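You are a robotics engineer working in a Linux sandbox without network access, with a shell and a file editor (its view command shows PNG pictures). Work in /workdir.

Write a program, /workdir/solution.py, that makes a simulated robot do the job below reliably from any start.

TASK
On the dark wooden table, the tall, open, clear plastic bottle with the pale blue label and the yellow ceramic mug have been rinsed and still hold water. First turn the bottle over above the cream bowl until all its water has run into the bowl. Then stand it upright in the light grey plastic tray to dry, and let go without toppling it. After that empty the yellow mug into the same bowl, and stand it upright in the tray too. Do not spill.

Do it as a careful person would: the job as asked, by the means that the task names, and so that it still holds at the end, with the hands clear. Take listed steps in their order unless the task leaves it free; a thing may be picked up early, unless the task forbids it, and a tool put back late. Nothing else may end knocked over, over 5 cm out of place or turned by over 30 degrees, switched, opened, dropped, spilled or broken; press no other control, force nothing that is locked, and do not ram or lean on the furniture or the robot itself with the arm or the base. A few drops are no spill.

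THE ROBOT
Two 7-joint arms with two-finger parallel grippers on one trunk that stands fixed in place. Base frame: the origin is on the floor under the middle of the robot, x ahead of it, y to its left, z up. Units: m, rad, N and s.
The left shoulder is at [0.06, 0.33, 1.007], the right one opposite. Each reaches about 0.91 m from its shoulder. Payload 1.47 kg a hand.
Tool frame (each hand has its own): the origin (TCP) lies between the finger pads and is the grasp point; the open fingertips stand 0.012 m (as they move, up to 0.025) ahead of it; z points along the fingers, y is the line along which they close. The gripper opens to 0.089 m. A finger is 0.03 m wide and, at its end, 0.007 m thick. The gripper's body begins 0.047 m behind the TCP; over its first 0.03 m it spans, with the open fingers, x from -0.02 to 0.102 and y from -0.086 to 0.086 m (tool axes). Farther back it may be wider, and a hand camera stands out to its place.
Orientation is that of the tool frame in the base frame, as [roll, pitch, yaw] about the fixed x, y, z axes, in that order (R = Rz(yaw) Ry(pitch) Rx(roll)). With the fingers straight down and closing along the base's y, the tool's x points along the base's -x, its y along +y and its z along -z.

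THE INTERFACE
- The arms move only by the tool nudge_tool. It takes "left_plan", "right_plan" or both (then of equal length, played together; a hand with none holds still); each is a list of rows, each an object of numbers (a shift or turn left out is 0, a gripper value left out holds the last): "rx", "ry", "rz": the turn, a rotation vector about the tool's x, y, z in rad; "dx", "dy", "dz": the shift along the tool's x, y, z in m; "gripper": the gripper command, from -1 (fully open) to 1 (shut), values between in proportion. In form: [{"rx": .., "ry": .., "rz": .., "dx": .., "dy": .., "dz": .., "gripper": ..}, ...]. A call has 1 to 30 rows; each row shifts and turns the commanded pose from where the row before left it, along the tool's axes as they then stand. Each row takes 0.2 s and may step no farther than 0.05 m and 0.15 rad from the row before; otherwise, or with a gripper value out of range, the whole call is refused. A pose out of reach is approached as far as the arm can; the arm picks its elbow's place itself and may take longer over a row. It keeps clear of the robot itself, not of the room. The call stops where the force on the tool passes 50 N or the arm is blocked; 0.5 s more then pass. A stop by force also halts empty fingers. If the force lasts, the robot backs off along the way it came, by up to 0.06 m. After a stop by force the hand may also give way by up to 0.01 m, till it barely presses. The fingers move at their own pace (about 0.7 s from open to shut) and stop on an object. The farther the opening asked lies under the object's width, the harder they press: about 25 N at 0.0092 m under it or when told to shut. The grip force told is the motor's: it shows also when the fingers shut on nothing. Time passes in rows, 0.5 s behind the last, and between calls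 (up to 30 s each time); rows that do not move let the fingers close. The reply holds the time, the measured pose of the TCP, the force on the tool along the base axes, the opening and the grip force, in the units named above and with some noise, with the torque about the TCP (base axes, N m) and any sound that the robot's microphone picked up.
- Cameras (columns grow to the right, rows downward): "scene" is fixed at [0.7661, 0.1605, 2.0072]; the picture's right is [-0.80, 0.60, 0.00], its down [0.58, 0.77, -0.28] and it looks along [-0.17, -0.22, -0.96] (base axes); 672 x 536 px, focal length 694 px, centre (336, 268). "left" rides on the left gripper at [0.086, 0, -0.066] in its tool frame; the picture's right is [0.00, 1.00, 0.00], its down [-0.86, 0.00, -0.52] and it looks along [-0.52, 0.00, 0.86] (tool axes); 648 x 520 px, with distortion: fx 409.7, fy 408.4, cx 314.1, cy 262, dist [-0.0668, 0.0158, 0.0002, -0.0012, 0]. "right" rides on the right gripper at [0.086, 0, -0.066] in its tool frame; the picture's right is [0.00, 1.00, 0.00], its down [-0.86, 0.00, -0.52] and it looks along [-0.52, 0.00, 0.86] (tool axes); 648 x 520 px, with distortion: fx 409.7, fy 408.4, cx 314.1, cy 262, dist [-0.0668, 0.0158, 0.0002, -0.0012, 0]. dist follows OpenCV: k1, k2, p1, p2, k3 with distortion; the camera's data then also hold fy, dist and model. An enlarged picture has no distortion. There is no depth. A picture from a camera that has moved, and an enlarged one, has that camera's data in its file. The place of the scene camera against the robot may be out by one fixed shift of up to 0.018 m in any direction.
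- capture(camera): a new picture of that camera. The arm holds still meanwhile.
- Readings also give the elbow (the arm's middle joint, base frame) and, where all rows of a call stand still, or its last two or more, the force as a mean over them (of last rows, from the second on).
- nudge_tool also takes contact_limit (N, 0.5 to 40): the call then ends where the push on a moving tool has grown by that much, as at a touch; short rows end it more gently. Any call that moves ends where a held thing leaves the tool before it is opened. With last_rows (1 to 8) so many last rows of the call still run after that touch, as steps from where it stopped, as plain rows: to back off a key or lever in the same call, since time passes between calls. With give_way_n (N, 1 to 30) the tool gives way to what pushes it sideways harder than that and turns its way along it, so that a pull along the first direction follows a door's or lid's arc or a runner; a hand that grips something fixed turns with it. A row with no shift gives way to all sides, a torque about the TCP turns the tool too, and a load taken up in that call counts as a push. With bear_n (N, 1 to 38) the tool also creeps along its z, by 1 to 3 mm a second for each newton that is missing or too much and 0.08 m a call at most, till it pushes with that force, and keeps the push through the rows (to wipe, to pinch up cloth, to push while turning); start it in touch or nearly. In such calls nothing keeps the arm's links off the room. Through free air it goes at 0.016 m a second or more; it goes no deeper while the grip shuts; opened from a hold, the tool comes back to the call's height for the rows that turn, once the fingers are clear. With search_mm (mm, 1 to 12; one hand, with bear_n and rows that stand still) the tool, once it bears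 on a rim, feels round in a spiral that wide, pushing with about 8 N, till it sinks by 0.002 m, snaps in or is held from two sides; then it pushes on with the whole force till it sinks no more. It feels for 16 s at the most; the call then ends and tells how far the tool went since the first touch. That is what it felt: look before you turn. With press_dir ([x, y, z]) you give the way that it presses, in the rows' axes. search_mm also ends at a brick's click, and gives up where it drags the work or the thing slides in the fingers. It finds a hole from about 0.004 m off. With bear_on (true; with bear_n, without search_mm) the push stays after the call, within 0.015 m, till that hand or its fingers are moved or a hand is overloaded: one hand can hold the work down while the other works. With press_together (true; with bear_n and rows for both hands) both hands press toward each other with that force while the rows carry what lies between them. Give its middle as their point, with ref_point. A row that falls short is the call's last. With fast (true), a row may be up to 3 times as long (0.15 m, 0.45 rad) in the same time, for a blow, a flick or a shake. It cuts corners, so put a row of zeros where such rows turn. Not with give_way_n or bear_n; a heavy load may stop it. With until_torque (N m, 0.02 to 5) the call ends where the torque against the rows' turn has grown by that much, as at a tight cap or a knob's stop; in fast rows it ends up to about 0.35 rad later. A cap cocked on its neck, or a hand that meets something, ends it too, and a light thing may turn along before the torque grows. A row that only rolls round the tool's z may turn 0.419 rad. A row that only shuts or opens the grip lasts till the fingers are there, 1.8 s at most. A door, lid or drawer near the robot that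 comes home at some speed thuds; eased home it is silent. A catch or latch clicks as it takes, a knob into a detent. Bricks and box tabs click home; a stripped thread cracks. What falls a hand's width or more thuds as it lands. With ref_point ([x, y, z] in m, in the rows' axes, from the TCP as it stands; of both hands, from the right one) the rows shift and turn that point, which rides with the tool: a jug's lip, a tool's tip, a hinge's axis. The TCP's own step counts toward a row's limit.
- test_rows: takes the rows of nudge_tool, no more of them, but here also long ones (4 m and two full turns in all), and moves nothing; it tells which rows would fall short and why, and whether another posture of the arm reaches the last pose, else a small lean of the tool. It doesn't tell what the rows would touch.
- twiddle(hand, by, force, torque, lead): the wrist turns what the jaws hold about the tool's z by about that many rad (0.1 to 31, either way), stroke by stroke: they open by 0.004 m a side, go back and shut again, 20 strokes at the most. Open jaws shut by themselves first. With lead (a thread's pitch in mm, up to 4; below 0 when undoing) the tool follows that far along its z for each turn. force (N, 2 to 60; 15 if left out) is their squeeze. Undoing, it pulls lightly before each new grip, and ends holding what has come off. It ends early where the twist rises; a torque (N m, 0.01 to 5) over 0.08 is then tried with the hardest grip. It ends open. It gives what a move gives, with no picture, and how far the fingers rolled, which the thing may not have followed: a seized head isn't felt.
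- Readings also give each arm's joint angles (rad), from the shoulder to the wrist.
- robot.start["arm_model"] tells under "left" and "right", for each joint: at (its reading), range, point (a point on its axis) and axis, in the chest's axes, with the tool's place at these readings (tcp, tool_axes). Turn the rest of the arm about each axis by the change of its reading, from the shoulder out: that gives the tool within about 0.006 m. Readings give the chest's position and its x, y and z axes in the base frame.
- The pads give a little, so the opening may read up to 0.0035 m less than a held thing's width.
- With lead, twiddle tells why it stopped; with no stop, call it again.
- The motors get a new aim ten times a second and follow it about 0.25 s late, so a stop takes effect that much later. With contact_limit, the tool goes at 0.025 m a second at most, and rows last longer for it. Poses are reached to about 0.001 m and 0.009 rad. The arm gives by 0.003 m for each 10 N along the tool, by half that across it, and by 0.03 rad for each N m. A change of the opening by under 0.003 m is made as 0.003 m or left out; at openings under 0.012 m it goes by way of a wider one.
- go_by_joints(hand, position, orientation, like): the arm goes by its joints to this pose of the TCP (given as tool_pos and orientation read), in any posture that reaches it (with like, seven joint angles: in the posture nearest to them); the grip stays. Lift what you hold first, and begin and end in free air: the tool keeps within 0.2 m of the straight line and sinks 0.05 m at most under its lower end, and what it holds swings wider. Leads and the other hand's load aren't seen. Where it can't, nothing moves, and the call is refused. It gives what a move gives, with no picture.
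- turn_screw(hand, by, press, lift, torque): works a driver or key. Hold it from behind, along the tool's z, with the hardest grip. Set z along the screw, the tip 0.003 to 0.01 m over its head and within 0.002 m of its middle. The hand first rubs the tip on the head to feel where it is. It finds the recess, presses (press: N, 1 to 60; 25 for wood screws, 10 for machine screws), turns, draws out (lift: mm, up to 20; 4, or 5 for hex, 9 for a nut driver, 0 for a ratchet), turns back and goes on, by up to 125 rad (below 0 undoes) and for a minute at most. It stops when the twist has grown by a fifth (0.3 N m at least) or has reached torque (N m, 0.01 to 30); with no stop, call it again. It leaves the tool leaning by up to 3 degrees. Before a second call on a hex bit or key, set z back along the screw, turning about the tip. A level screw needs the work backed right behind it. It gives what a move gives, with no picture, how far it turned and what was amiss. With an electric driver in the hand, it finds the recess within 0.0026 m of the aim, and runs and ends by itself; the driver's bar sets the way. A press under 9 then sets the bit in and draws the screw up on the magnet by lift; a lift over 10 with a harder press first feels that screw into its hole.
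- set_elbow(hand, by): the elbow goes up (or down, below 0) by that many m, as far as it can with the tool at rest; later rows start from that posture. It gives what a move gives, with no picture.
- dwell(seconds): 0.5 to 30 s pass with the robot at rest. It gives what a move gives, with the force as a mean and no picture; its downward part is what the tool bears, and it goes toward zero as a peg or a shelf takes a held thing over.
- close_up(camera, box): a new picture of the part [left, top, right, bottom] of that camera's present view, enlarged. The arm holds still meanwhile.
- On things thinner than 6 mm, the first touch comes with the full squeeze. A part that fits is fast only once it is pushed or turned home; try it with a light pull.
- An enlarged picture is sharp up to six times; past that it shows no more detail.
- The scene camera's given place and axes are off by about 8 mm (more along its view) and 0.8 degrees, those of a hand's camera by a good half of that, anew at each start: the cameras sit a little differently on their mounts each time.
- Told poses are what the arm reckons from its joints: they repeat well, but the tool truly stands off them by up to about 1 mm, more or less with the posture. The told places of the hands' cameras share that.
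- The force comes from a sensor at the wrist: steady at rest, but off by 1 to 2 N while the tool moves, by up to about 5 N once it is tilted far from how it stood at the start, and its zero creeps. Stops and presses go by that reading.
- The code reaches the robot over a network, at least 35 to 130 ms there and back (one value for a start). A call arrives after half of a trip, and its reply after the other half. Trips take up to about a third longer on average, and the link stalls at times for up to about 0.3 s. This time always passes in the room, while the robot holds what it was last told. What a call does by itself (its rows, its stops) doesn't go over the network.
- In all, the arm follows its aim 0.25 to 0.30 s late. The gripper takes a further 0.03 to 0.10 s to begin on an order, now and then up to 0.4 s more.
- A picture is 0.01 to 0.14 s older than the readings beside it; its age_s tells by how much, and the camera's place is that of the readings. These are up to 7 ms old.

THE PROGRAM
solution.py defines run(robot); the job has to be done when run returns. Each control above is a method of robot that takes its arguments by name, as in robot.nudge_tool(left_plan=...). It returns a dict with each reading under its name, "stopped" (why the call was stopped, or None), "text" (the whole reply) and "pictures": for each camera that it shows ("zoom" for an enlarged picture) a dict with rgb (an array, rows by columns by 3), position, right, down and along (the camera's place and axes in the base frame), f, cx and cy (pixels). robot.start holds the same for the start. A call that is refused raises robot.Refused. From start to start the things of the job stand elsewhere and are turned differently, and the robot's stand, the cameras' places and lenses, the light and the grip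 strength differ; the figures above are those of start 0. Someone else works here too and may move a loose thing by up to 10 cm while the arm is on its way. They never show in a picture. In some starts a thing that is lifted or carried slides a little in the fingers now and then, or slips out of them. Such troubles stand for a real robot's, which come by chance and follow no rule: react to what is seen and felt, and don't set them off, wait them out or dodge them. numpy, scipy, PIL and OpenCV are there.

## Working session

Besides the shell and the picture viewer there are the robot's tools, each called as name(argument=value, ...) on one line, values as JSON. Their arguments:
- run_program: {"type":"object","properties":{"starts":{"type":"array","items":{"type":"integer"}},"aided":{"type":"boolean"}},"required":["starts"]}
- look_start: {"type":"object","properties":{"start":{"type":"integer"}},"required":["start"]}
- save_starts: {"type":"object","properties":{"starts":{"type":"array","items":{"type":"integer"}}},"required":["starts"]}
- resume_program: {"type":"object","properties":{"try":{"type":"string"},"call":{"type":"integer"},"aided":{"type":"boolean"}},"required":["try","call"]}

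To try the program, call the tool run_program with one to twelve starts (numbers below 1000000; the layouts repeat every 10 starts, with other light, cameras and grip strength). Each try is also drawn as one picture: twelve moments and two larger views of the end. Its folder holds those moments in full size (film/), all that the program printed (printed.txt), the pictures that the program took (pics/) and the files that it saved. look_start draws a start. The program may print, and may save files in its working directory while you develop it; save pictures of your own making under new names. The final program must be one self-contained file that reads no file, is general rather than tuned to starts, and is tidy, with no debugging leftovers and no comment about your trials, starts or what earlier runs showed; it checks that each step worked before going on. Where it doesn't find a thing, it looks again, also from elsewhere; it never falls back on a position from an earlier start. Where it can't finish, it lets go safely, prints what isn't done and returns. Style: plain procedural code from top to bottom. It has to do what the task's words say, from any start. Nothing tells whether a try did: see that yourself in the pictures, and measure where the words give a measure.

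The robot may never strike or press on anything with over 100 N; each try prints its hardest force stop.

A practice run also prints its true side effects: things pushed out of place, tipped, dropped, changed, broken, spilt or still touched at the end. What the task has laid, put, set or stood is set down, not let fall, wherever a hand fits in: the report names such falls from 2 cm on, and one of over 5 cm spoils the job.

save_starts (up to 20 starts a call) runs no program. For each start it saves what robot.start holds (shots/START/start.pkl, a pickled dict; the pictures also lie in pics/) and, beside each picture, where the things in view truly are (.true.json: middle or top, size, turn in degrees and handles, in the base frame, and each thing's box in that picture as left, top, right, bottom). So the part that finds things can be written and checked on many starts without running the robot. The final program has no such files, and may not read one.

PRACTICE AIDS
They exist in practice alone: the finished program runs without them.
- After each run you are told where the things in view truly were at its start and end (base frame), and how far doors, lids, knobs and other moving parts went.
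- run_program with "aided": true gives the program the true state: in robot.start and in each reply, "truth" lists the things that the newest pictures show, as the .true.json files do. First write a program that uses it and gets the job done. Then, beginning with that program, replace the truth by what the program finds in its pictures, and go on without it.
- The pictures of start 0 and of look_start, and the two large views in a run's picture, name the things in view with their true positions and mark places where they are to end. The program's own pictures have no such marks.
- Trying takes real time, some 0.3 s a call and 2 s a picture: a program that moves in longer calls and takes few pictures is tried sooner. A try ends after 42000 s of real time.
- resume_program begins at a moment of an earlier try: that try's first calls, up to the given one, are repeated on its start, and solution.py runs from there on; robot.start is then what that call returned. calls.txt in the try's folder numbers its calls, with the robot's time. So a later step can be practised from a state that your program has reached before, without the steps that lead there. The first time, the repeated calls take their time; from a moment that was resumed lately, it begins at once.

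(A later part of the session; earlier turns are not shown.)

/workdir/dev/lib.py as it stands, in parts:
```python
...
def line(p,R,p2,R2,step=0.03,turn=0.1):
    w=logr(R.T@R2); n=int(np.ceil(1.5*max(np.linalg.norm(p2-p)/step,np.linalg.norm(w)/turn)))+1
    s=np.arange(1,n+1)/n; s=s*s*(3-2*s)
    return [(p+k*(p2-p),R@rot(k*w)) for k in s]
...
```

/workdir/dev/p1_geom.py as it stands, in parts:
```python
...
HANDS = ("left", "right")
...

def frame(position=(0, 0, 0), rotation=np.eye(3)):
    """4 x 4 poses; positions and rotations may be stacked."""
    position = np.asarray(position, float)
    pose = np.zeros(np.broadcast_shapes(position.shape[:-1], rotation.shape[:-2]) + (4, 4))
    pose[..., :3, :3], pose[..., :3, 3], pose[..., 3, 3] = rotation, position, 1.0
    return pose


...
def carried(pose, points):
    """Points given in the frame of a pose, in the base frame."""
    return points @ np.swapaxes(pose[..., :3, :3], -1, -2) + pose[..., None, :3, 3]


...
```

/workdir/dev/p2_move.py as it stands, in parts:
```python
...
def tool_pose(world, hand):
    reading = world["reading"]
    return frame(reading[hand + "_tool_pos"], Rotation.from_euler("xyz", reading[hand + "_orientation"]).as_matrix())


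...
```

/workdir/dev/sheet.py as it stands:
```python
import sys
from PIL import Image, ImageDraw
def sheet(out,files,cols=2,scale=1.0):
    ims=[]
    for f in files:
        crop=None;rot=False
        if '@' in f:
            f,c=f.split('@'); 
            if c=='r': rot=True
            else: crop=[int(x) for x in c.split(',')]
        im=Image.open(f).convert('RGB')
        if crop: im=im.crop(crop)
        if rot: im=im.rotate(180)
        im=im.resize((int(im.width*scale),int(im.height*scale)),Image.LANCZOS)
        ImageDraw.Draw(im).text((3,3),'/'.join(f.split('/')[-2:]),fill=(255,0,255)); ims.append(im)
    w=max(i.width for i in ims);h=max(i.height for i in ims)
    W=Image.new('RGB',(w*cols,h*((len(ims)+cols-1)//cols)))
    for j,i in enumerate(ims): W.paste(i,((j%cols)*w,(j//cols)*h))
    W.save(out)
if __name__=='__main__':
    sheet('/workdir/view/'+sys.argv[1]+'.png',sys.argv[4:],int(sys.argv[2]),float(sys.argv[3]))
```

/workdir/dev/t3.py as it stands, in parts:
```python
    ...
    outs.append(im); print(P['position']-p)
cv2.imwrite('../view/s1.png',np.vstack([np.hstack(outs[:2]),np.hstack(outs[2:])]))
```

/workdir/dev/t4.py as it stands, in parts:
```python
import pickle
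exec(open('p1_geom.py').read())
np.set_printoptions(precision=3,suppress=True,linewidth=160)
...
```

run_program(starts=[20,21,22,23,24,25,26,27,28,29], aided=true)

```text
start 20: the program ran to its end; ended at 23 s after 19 calls; force stops 0; side effects: none; picture: runs/006_start20/film.png
truly, at the start (base frame, m): rubbing alcohol bottle middle [0.725, 0.214, 1.059], turned -16.0 degrees; prep bowl middle [0.782, -0.203, 0.978], turned -51.0 degrees; takeout tray middle [0.528, 0.168, 0.967], turned 12.0 degrees; yellow mug middle [0.57, -0.189, 0.998], turned -90.0 degrees; iron heat dial middle [0.65, 0.496, 1.063], turned to 0.0 degrees (shut 0.0, open 270.0)
truly, at the end (base frame, m): rubbing alcohol bottle middle [0.725, 0.214, 1.059], turned -16.0 degrees; prep bowl middle [0.782, -0.203, 0.978], turned -51.0 degrees; takeout tray middle [0.528, 0.168, 0.967], turned 12.0 degrees; yellow mug middle [0.57, -0.189, 0.998], turned -90.0 degrees; iron heat dial middle [0.65, 0.496, 1.063], turned to 0.0 degrees (shut 0.0, open 270.0); steam iron middle [0.647, 0.494, 1.092], turned 22.0 degrees
truly, parts that move: iron heat dial turns from 0 (shut) to 270 (open) degrees: 0 at the start, 0 to 0 on the way, 0 at the end
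{'stopped': None, 'text': 'left hand would fall short: row 2, 3 (row 2: the arm is stretched; short by 0.195 m and 0.0 rad; another posture of the arm reaches the last pose)', 'left hand would fall short': 'row 2, 3 (row 2: the arm is stretched; short by 0.195 m and 0.0 rad; another posture of the arm reaches the last pose)', 'pictures': {}}
{'stopped': None, 'text': 'every row is in reach', 'every row is in reach': '', 'pictures': {}}
{'stopped': None, 'text': 'left hand would fall short: row 6, 7 (row 6: the arm would meet the other arm; short by 0.067 m and 0.0 rad; no clear posture reaches the last pose from here)', 'left hand would fall short': 'row 6, 7 (row 6: the arm would meet the other arm; short by 0.067 m and 0.0 rad; no clear posture reaches the last pose from here)', 'pictures': {}}

start 21: the program ran to its end; ended at 24 s after 19 calls; force stops 0; side effects: none; picture: runs/006_start21/film.png
truly, at the start (base frame, m): rubbing alcohol bottle middle [0.715, 0.22, 1.059], turned 161.0 degrees; prep bowl middle [0.719, -0.155, 0.978], turned 46.0 degrees; takeout tray middle [0.524, 0.172, 0.967], turned -91.0 degrees; yellow mug middle [0.57, -0.189, 0.998], turned -90.0 degrees; iron heat dial middle [0.65, 0.496, 1.063], turned to 0.0 degrees (shut 0.0, open 270.0)
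truly, at the end (base frame, m): rubbing alcohol bottle middle [0.715, 0.22, 1.059], turned 161.0 degrees; prep bowl middle [0.719, -0.155, 0.978], turned 46.0 degrees; takeout tray middle [0.524, 0.172, 0.967], turned -91.0 degrees; yellow mug middle [0.57, -0.189, 0.998], turned -90.0 degrees; iron heat dial middle [0.65, 0.496, 1.063], turned to 0.0 degrees (shut 0.0, open 270.0)
truly, parts that move: iron heat dial turns from 0 (shut) to 270 (open) degrees: 0 at the start, 0 to 0 on the way, 0 at the end
{'stopped': None, 'text': 'left hand would fall short: row 2, 3 (row 2: the arm is stretched; short by 0.194 m and 0.0 rad; another posture of the arm reaches the last pose)', 'left hand would fall short': 'row 2, 3 (row 2: the arm is stretched; short by 0.194 m and 0.0 rad; another posture of the arm reaches the last pose)', 'pictures': {}}
{'stopped': None, 'text': 'every row is in reach', 'every row is in reach': '', 'pictures': {}}
{'stopped': None, 'text': 'left hand would fall short: row 6, 7 (row 6: the arm would meet the other arm; short by 0.07 m and 0.0 rad; no clear posture reaches the last pose from here)', 'left hand would fall short': 'row 6, 7 (row 6: the arm would meet the other arm; short by 0.07 m and 0.0 rad; no clear posture reaches the last pose from here)', 'pictures': {}}

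start 22: the program ran to its end; ended at 22 s after 18 calls; force stops 0; side effects: none; picture: runs/006_start22/film.png
truly, at the start (base frame, m): rubbing alcohol bottle middle [0.716, 0.295, 1.059], turned -173.0 degrees; prep bowl middle [0.662, -0.064, 0.978], turned -59.0 degrees; takeout tray middle [0.52, 0.22, 0.967], turned -90.0 degrees; yellow mug middle [0.52, -0.139, 0.998], turned -90.0 degrees
truly, at the end (base frame, m): rubbing alcohol bottle middle [0.716, 0.295, 1.059], turned -173.0 degrees; prep bowl middle [0.662, -0.064, 0.978], turned -59.0 degrees; takeout tray middle [0.52, 0.22, 0.967], turned -90.0 degrees; yellow mug middle [0.52, -0.139, 0.998], turned -90.0 degrees; iron heat dial middle [0.6, 0.546, 1.063], turned to 0.0 degrees (shut 0.0, open 270.0)
truly, parts that move: iron heat dial turns from 0 (shut) to 270 (open) degrees: 0 at the start, 0 to 0 on the way, 0 at the end
{'stopped': None, 'text': 'left hand would fall short: row 2, 3 (row 2: the arm is stretched; short by 0.193 m and 0.0 rad; another posture of the arm reaches the last pose)', 'left hand would fall short': 'row 2, 3 (row 2: the arm is stretched; short by 0.193 m and 0.0 rad; another posture of the arm reaches the last pose)', 'pictures': {}}
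{'stopped': None, 'text': 'every row is in reach', 'every row is in reach': '', 'pictures': {}}
{'stopped': None, 'text': 'left hand would fall short: row 6, 7 (row 6: the arm would meet the other arm; short by 0.069 m and 0.0 rad; no clear posture reaches the last pose from here)', 'left hand would fall short': 'row 6, 7 (row 6: the arm would meet the other arm; short by 0.069 m and 0.0 rad; no clear posture reaches the last pose from here)', 'pictures': {}}

start 23: the program ran to its end; ended at 22 s after 18 calls; force stops 0; side effects: none; picture: runs/006_start23/film.png
truly, at the start (base frame, m): rubbing alcohol bottle middle [0.677, -0.026, 1.059], turned -109.0 degrees; prep bowl middle [0.734, -0.218, 0.978], turned -173.0 degrees; takeout tray middle [0.533, 0.22, 0.967], turned -121.0 degrees; yellow mug middle [0.57, -0.189, 0.998], turned -90.0 degrees
truly, at the end (base frame, m): rubbing alcohol bottle middle [0.677, -0.026, 1.059], turned -109.0 degrees; prep bowl middle [0.734, -0.218, 0.978], turned -173.0 degrees; takeout tray middle [0.533, 0.22, 0.967], turned -121.0 degrees; yellow mug middle [0.57, -0.189, 0.998], turned -90.0 degrees; iron heat dial middle [0.65, 0.496, 1.063], turned to 0.0 degrees (shut 0.0, open 270.0)
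truly, parts that move: iron heat dial turns from 0 (shut) to 270 (open) degrees: 0 at the start, 0 to 0 on the way, 0 at the end
{'stopped': None, 'text': 'left hand would fall short: row 2, 3 (row 2: the arm is stretched; short by 0.193 m and 0.0 rad; another posture of the arm reaches the last pose)', 'left hand would fall short': 'row 2, 3 (row 2: the arm is stretched; short by 0.193 m and 0.0 rad; another posture of the arm reaches the last pose)', 'pictures': {}}
{'stopped': None, 'text': 'every row is in reach', 'every row is in reach': '', 'pictures': {}}
{'stopped': None, 'text': 'left hand would fall short: row 6, 7 (row 6: the arm would meet the other arm; short by 0.056 m and 0.0 rad; no clear posture reaches the last pose from here)', 'left hand would fall short': 'row 6, 7 (row 6: the arm would meet the other arm; short by 0.056 m and 0.0 rad; no clear posture reaches the last pose from here)', 'pictures': {}}

start 24: the program ran to its end; ended at 23 s after 18 calls; force stops 0; side effects: none; picture: runs/006_start24/film.png
truly, at the start (base frame, m): rubbing alcohol bottle middle [0.78, 0.226, 1.059], turned -109.0 degrees; prep bowl middle [0.729, -0.146, 0.978], turned -148.0 degrees; takeout tray middle [0.536, 0.222, 0.967], turned 100.0 degrees; yellow mug middle [0.57, -0.189, 0.998], turned -90.0 degrees
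truly, at the end (base frame, m): rubbing alcohol bottle middle [0.78, 0.226, 1.059], turned -109.0 degrees; prep bowl middle [0.729, -0.146, 0.978], turned -148.0 degrees; takeout tray middle [0.536, 0.222, 0.967], turned 100.0 degrees; yellow mug middle [0.57, -0.189, 0.998], turned -90.0 degrees; iron heat dial middle [0.65, 0.496, 1.063], turned to 0.0 degrees (shut 0.0, open 270.0)
truly, parts that move: iron heat dial turns from 0 (shut) to 270 (open) degrees: 0 at the start, 0 to 0 on the way, 0 at the end
{'stopped': None, 'text': 'left hand would fall short: row 2, 3 (row 2: the arm is stretched; short by 0.194 m and 0.0 rad; another posture of the arm reaches the last pose)', 'left hand would fall short': 'row 2, 3 (row 2: the arm is stretched; short by 0.194 m and 0.0 rad; another posture of the arm reaches the last pose)', 'pictures': {}}
{'stopped': None, 'text': 'every row is in reach', 'every row is in reach': '', 'pictures': {}}
{'stopped': None, 'text': 'left hand would fall short: row 6, 7 (row 6: the arm would meet the other arm; short by 0.071 m and 0.0 rad; no clear posture reaches the last pose from here)', 'left hand would fall short': 'row 6, 7 (row 6: the arm would meet the other arm; short by 0.071 m and 0.0 rad; no clear posture reaches the last pose from here)', 'pictures': {}}

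start 25: the program ran to its end; ended at 23 s after 19 calls; force stops 0; side effects: none; picture: runs/006_start25/film.png
truly, at the start (base frame, m): rubbing alcohol bottle middle [0.796, 0.197, 1.059], turned 72.0 degrees; prep bowl middle [0.772, -0.244, 0.978], turned 59.0 degrees; takeout tray middle [0.553, 0.135, 0.967], turned 82.0 degrees; yellow mug middle [0.62, -0.239, 0.998], turned -90.0 degrees
truly, at the end (base frame, m): rubbing alcohol bottle middle [0.796, 0.197, 1.059], turned 72.0 degrees; prep bowl middle [0.772, -0.244, 0.978], turned 59.0 degrees; takeout tray middle [0.553, 0.135, 0.967], turned 82.0 degrees; yellow mug middle [0.62, -0.239, 0.998], turned -90.0 degrees; iron heat dial middle [0.7, 0.446, 1.063], turned to 0.0 degrees (shut 0.0, open 270.0)
truly, parts that move: iron heat dial turns from 0 (shut) to 270 (open) degrees: 0 at the start, 0 to 0 on the way, 0 at the end
{'stopped': None, 'text': 'left hand would fall short: row 2, 3 (row 2: the arm is stretched; short by 0.192 m and 0.0 rad; another posture of the arm reaches the last pose)', 'left hand would fall short': 'row 2, 3 (row 2: the arm is stretched; short by 0.192 m and 0.0 rad; another posture of the arm reaches the last pose)', 'pictures': {}}
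{'stopped': None, 'text': 'every row is in reach', 'every row is in reach': '', 'pictures': {}}
{'stopped': None, 'text': 'left hand would fall short: row 6, 7 (row 6: the arm would meet the other arm; short by 0.07 m and 0.0 rad; no clear posture reaches the last pose from here)', 'left hand would fall short': 'row 6, 7 (row 6: the arm would meet the other arm; short by 0.07 m and 0.0 rad; no clear posture reaches the last pose from here)', 'pictures': {}}

start 26: the program ran to its end; ended at 24 s after 19 calls; force stops 0; side effects: none; picture: runs/006_start26/film.png
truly, at the start (base frame, m): rubbing alcohol bottle middle [0.775, 0.289, 1.059], turned 36.0 degrees; prep bowl middle [0.729, -0.111, 0.978], turned -64.0 degrees; takeout tray middle [0.529, 0.258, 0.967], turned 14.0 degrees; yellow mug middle [0.57, -0.139, 0.998], turned -90.0 degrees
truly, at the end (base frame, m): rubbing alcohol bottle middle [0.775, 0.289, 1.059], turned 36.0 degrees; prep bowl middle [0.729, -0.111, 0.978], turned -64.0 degrees; takeout tray middle [0.529, 0.258, 0.967], turned 14.0 degrees; yellow mug middle [0.57, -0.139, 0.998], turned -90.0 degrees
truly, parts that move: iron heat dial turns from 0 (shut) to 270 (open) degrees: 0 at the start, 0 to 0 on the way, 0 at the end
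{'stopped': None, 'text': 'left hand would fall short: row 2, 3 (row 2: the arm is stretched; short by 0.194 m and 0.0 rad; another posture of the arm reaches the last pose)', 'left hand would fall short': 'row 2, 3 (row 2: the arm is stretched; short by 0.194 m and 0.0 rad; another posture of the arm reaches the last pose)', 'pictures': {}}
{'stopped': None, 'text': 'every row is in reach', 'every row is in reach': '', 'pictures': {}}
{'stopped': None, 'text': "left hand would fall short: row 6, 7 (row 6: the arm would meet the robot's body; short by 0.069 m and 0.0 rad; no clear posture reaches the last pose from here)", 'left hand would fall short': "row 6, 7 (row 6: the arm would meet the robot's body; short by 0.069 m and 0.0 rad; no clear posture reaches the last pose from here)", 'pictures': {}}

start 27: the program ran to its end; ended at 23 s after 19 calls; force stops 0; side effects: none; picture: runs/006_start27/film.png
truly, at the start (base frame, m): rubbing alcohol bottle middle [0.816, 0.178, 1.059], turned 179.0 degrees; prep bowl middle [0.766, -0.187, 0.978], turned -66.0 degrees; takeout tray middle [0.59, 0.143, 0.967], turned -107.0 degrees; yellow mug middle [0.62, -0.239, 0.998], turned -90.0 degrees
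truly, at the end (base frame, m): rubbing alcohol bottle middle [0.816, 0.178, 1.059], turned 179.0 degrees; prep bowl middle [0.766, -0.187, 0.978], turned -66.0 degrees; takeout tray middle [0.59, 0.143, 0.967], turned -107.0 degrees; yellow mug middle [0.62, -0.239, 0.998], turned -90.0 degrees; iron heat dial middle [0.7, 0.446, 1.063], turned to 0.0 degrees (shut 0.0, open 270.0)
truly, parts that move: iron heat dial turns from 0 (shut) to 270 (open) degrees: 0 at the start, 0 to 0 on the way, 0 at the end
{'stopped': None, 'text': 'left hand would fall short: row 2, 3 (row 2: the arm is stretched; short by 0.194 m and 0.0 rad; another posture of the arm reaches the last pose)', 'left hand would fall short': 'row 2, 3 (row 2: the arm is stretched; short by 0.194 m and 0.0 rad; another posture of the arm reaches the last pose)', 'pictures': {}}
{'stopped': None, 'text': 'every row is in reach', 'every row is in reach': '', 'pictures': {}}
{'stopped': None, 'text': 'left hand would fall short: row 6, 7 (row 6: the arm would meet the other arm; short by 0.068 m and 0.0 rad; no clear posture reaches the last pose from here)', 'left hand would fall short': 'row 6, 7 (row 6: the arm would meet the other arm; short by 0.068 m and 0.0 rad; no clear posture reaches the last pose from here)', 'pictures': {}}

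start 28: the program ran to its end; ended at 23 s after 19 calls; force stops 0; side effects: none; picture: runs/006_start28/film.png
truly, at the start (base frame, m): rubbing alcohol bottle middle [0.678, 0.338, 1.059], turned 5.0 degrees; prep bowl middle [0.74, -0.128, 0.978], turned -92.0 degrees; takeout tray middle [0.571, 0.166, 0.967], turned -102.0 degrees; yellow mug middle [0.62, -0.189, 0.998], turned -90.0 degrees
truly, at the end (base frame, m): rubbing alcohol bottle middle [0.678, 0.338, 1.059], turned 5.0 degrees; prep bowl middle [0.74, -0.128, 0.978], turned -92.0 degrees; takeout tray middle [0.571, 0.166, 0.967], turned -102.0 degrees; yellow mug middle [0.62, -0.189, 0.998], turned -90.0 degrees
truly, parts that move: iron heat dial turns from 0 (shut) to 270 (open) degrees: 0 at the start, 0 to 0 on the way, 0 at the end
{'stopped': None, 'text': 'left hand would fall short: row 2, 3 (row 2: the arm is stretched; short by 0.195 m and 0.0 rad; another posture of the arm reaches the last pose)', 'left hand would fall short': 'row 2, 3 (row 2: the arm is stretched; short by 0.195 m and 0.0 rad; another posture of the arm reaches the last pose)', 'pictures': {}}
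{'stopped': None, 'text': 'every row is in reach', 'every row is in reach': '', 'pictures': {}}
{'stopped': None, 'text': 'left hand would fall short: row 6, 7 (row 6: the arm would meet the other arm; short by 0.07 m and 0.0 rad; no clear posture reaches the last pose from here)', 'left hand would fall short': 'row 6, 7 (row 6: the arm would meet the other arm; short by 0.07 m and 0.0 rad; no clear posture reaches the last pose from here)', 'pictures': {}}

start 29: the program ran to its end; ended at 24 s after 19 calls; force stops 0; side effects: none; picture: runs/006_start29/film.png
truly, at the start (base frame, m): rubbing alcohol bottle middle [0.782, 0.212, 1.059], turned 72.0 degrees; prep bowl middle [0.808, -0.234, 0.978], turned 122.0 degrees; takeout tray middle [0.589, 0.212, 0.967], turned -79.0 degrees; yellow mug middle [0.62, -0.189, 0.998], turned -90.0 degrees
truly, at the end (base frame, m): rubbing alcohol bottle middle [0.782, 0.212, 1.059], turned 72.0 degrees; prep bowl middle [0.808, -0.234, 0.978], turned 122.0 degrees; takeout tray middle [0.589, 0.212, 0.967], turned -79.0 degrees; yellow mug middle [0.62, -0.189, 0.998], turned -90.0 degrees
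truly, parts that move: iron heat dial turns from 0 (shut) to 270 (open) degrees: 0 at the start, 0 to 0 on the way, 0 at the end
{'stopped': None, 'text': 'left hand would fall short: row 2, 3 (row 2: the arm is stretched; short by 0.191 m and 0.0 rad; another posture of the arm reaches the last pose)', 'left hand would fall short': 'row 2, 3 (row 2: the arm is stretched; short by 0.191 m and 0.0 rad; another posture of the arm reaches the last pose)', 'pictures': {}}
{'stopped': None, 'text': 'every row is in reach', 'every row is in reach': '', 'pictures': {}}
{'stopped': None, 'text': 'left hand would fall short: row 6, 7 (row 6: the arm would meet the other arm; short by 0.07 m and 0.0 rad; no clear posture reaches the last pose from here)', 'left hand would fall short': 'row 6, 7 (row 6: the arm would meet the other arm; short by 0.07 m and 0.0 rad; no clear posture reaches the last pose from here)', 'pictures': {}}
```

```bash
cd /workdir
cd runs; python3 ../dev/sheet.py s1 3 0.72 006_start28/left2.png 006_start28/right2.png 006_start28/scene.png 006_start23/left2.png 006_start23/right2.png 006_start23/scene.png
```

```text
(no output)
```

View /workdir/view/s1.png

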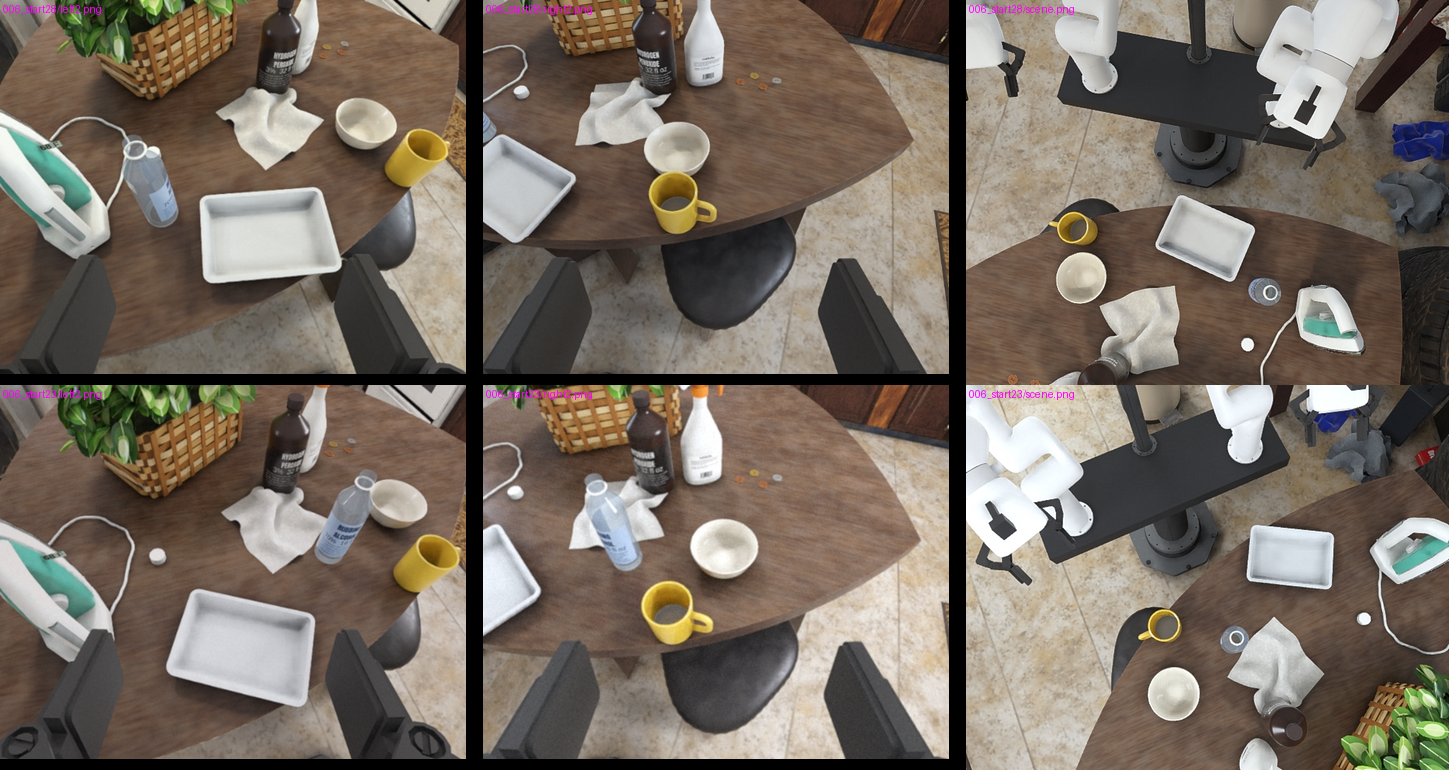

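```bash
cd /workdir/dev; cat > t5.py <<'EOF'
import pickle
exec(open('p1_geom.py').read()); exec(open('p2_move.py').read())
np.set_printoptions(precision=4,suppress=True,linewidth=160)
acc={-1:[],1:[]};full=[]
for i in range(20,30):
  for h in HANDS:
    P,tr,rd=pickle.load(open(f'../runs/006_start{i}/{h}2.pkl','rb'))
    T=tool_pose(dict(reading=rd),h)
    K=np.array([[P['f'],0,P['cx']],[0,P['fy'],P['cy']],[0,0,1]]); im=cv2.undistort(P['rgb'],K,P['dist'])
    C=frame(P['position'],np.column_stack([P['right'],P['down'],P['along']])); M=np.linalg.inv(C)@T
    if i<23: print(i,h,P['f'],P['fy'],P['cx'],P['cy'],P['dist'],P['rgb'].shape,np.linalg.inv(M)[:3,3],np.linalg.inv(M)[:3,2])
    for sg in (-1,1):
        zz,xx=np.meshgrid(np.arange(-0.04,0.03,1e-4),np.arange(0.03,-0.03,-1e-4))
        X=np.stack([xx,np.full_like(xx,sg*0.0444),zz],-1).reshape(-1,3); c=carried(M,X)@K.T; uv=(c[:,:2]/c[:,2:]).reshape(xx.shape+(2,)).astype('f4')
        acc[sg].append(cv2.remap(im,uv[...,0],uv[...,1],cv2.INTER_CUBIC))
out=[]
for sg in (-1,1):
    im=np.median(np.array(acc[sg]),0).astype('u1'); im=(255*(im/255.)**0.6).astype('u1')[...,::-1].copy()
    for z in np.arange(-0.04,0.03,0.01): x=int(round((z+0.04)*1e4)); cv2.line(im,(x,0),(x,600),(255,0,255),1); cv2.putText(im,'%.2f'%z,(x,12),0,0.4,(0,0,255))
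    for z in np.arange(-0.03,0.03,0.01): x=int(round((0.03-z)*1e4)); cv2.line(im,(0,x),(700,x),(255,0,255),1); cv2.putText(im,'%.2f'%z,(660,x),0,0.4,(0,0,255))
    out.append(im)
cv2.imwrite('../view/s1.png',np.hstack(out))
EOF
python3 t5.py; python3 sheet.py s2 2 2.5 ../runs/006_start23/right2.png@0,330,260,520 ../runs/006_start23/right2.png@388,330,648,520
```

```text
20 left 409.7 408.4 314.1 262.0 [-0.0668  0.0158  0.0002 -0.0012  0.    ] (520, 648, 3) [ 0.0861 -0.0003 -0.0654] [-0.5174 -0.0003  0.8557]
20 right 409.7 408.4 314.1 262.0 [-0.0668  0.0158  0.0002 -0.0012  0.    ] (520, 648, 3) [ 0.0855  0.0005 -0.0663] [-0.5177 -0.0006  0.8556]
21 left 409.7 408.4 314.1 262.0 [-0.0668  0.0158  0.0002 -0.0012  0.    ] (520, 648, 3) [ 0.0862  0.0002 -0.0655] [-0.5165 -0.0004  0.8564]
21 right 409.7 408.4 314.1 262.0 [-0.0668  0.0158  0.0002 -0.0012  0.    ] (520, 648, 3) [ 0.0858 -0.0001 -0.0665] [-0.5154  0.0003  0.857 ]
22 left 409.7 408.4 314.1 262.0 [-0.0668  0.0158  0.0002 -0.0012  0.    ] (520, 648, 3) [ 0.0862 -0.0003 -0.0654] [-0.5175  0.0009  0.8557]
22 right 409.7 408.4 314.1 262.0 [-0.0668  0.0158  0.0002 -0.0012  0.    ] (520, 648, 3) [ 0.0859  0.0002 -0.0663] [-0.5187  0.0004  0.8549]
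```

View /workdir/view/s1.png

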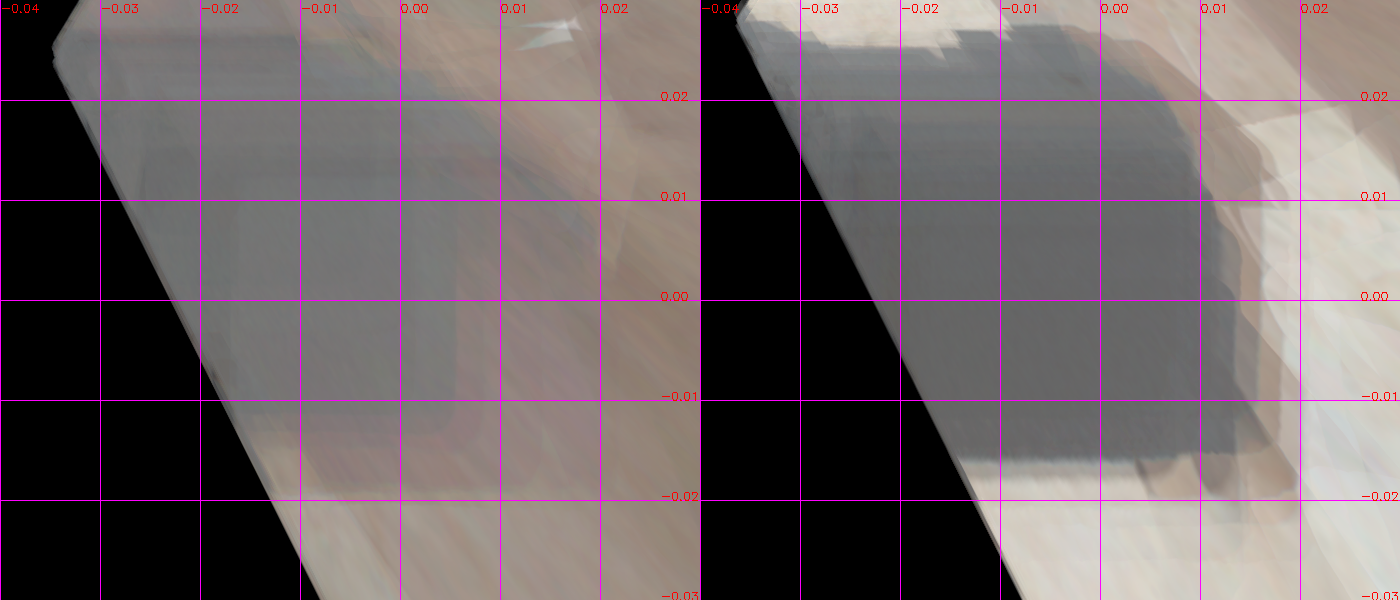

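View /workdir/view/s2.png

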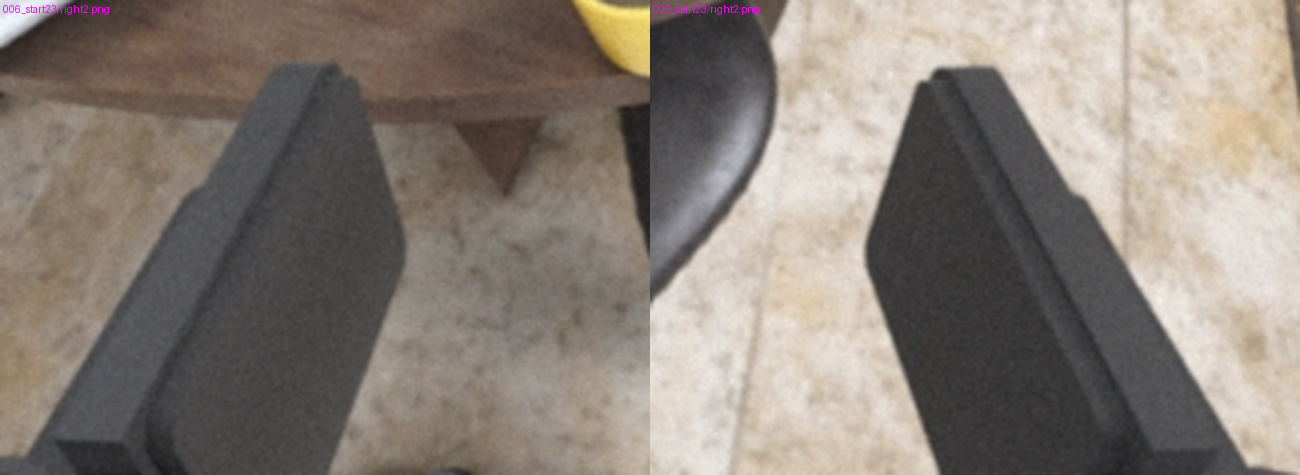

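```bash
cd /workdir/dev; cat > t6.py <<'EOF'
import pickle
exec(open('p1_geom.py').read()); exec(open('p2_move.py').read())
np.set_printoptions(precision=3,suppress=True,linewidth=160)
rows=[]
for f in ['006_start23/left2','006_start28/scene','002_start1/a3','002_start1/z']:
    P=pickle.load(open(f'../runs/{f}.pkl','rb'))[0]
    im=cv2.GaussianBlur(P['rgb'].astype('f4'),(0,0),0.8); L=np.log(im+8)
    g=np.stack(np.meshgrid(np.linspace(0.55,0.95,40),np.linspace(-0.35,0.4,60),[0.95]),-1).reshape(-1,3)
    c=(g-P['position'])@np.column_stack([P['right'],P['down'],P['along']]); uv=(c[:,:2]/c[:,2:]*P['f']+[P['cx'],P['cy']]).astype(int)
    ok=(uv>=0).all(1)&(uv[:,0]<im.shape[1])&(uv[:,1]<im.shape[0]); wood=np.median(L[uv[ok,1],uv[ok,0]],0); print(np.exp(wood)-8)
    l=L-wood; light=l.mean(2); blue=l[...,2]-l[...,0]; yel=(l[...,0]+l[...,1])/2-l[...,2]
    maps=[light/1.2,blue/0.9,(blue-0.35*np.abs(light))/0.5,yel/0.8]
    rows.append(np.hstack([cv2.resize(np.clip(m*200+50,0,255).astype('u1'),(360,288),interpolation=cv2.INTER_AREA) for m in maps]))
cv2.imwrite('../view/s1.png',np.vstack(rows))
EOF
python3 t6.py
```

```text
[114.49   91.337  75.322]
[108.62   86.225  69.438]
[110.279  93.649  77.991]
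[115.514  90.997  72.799]
```

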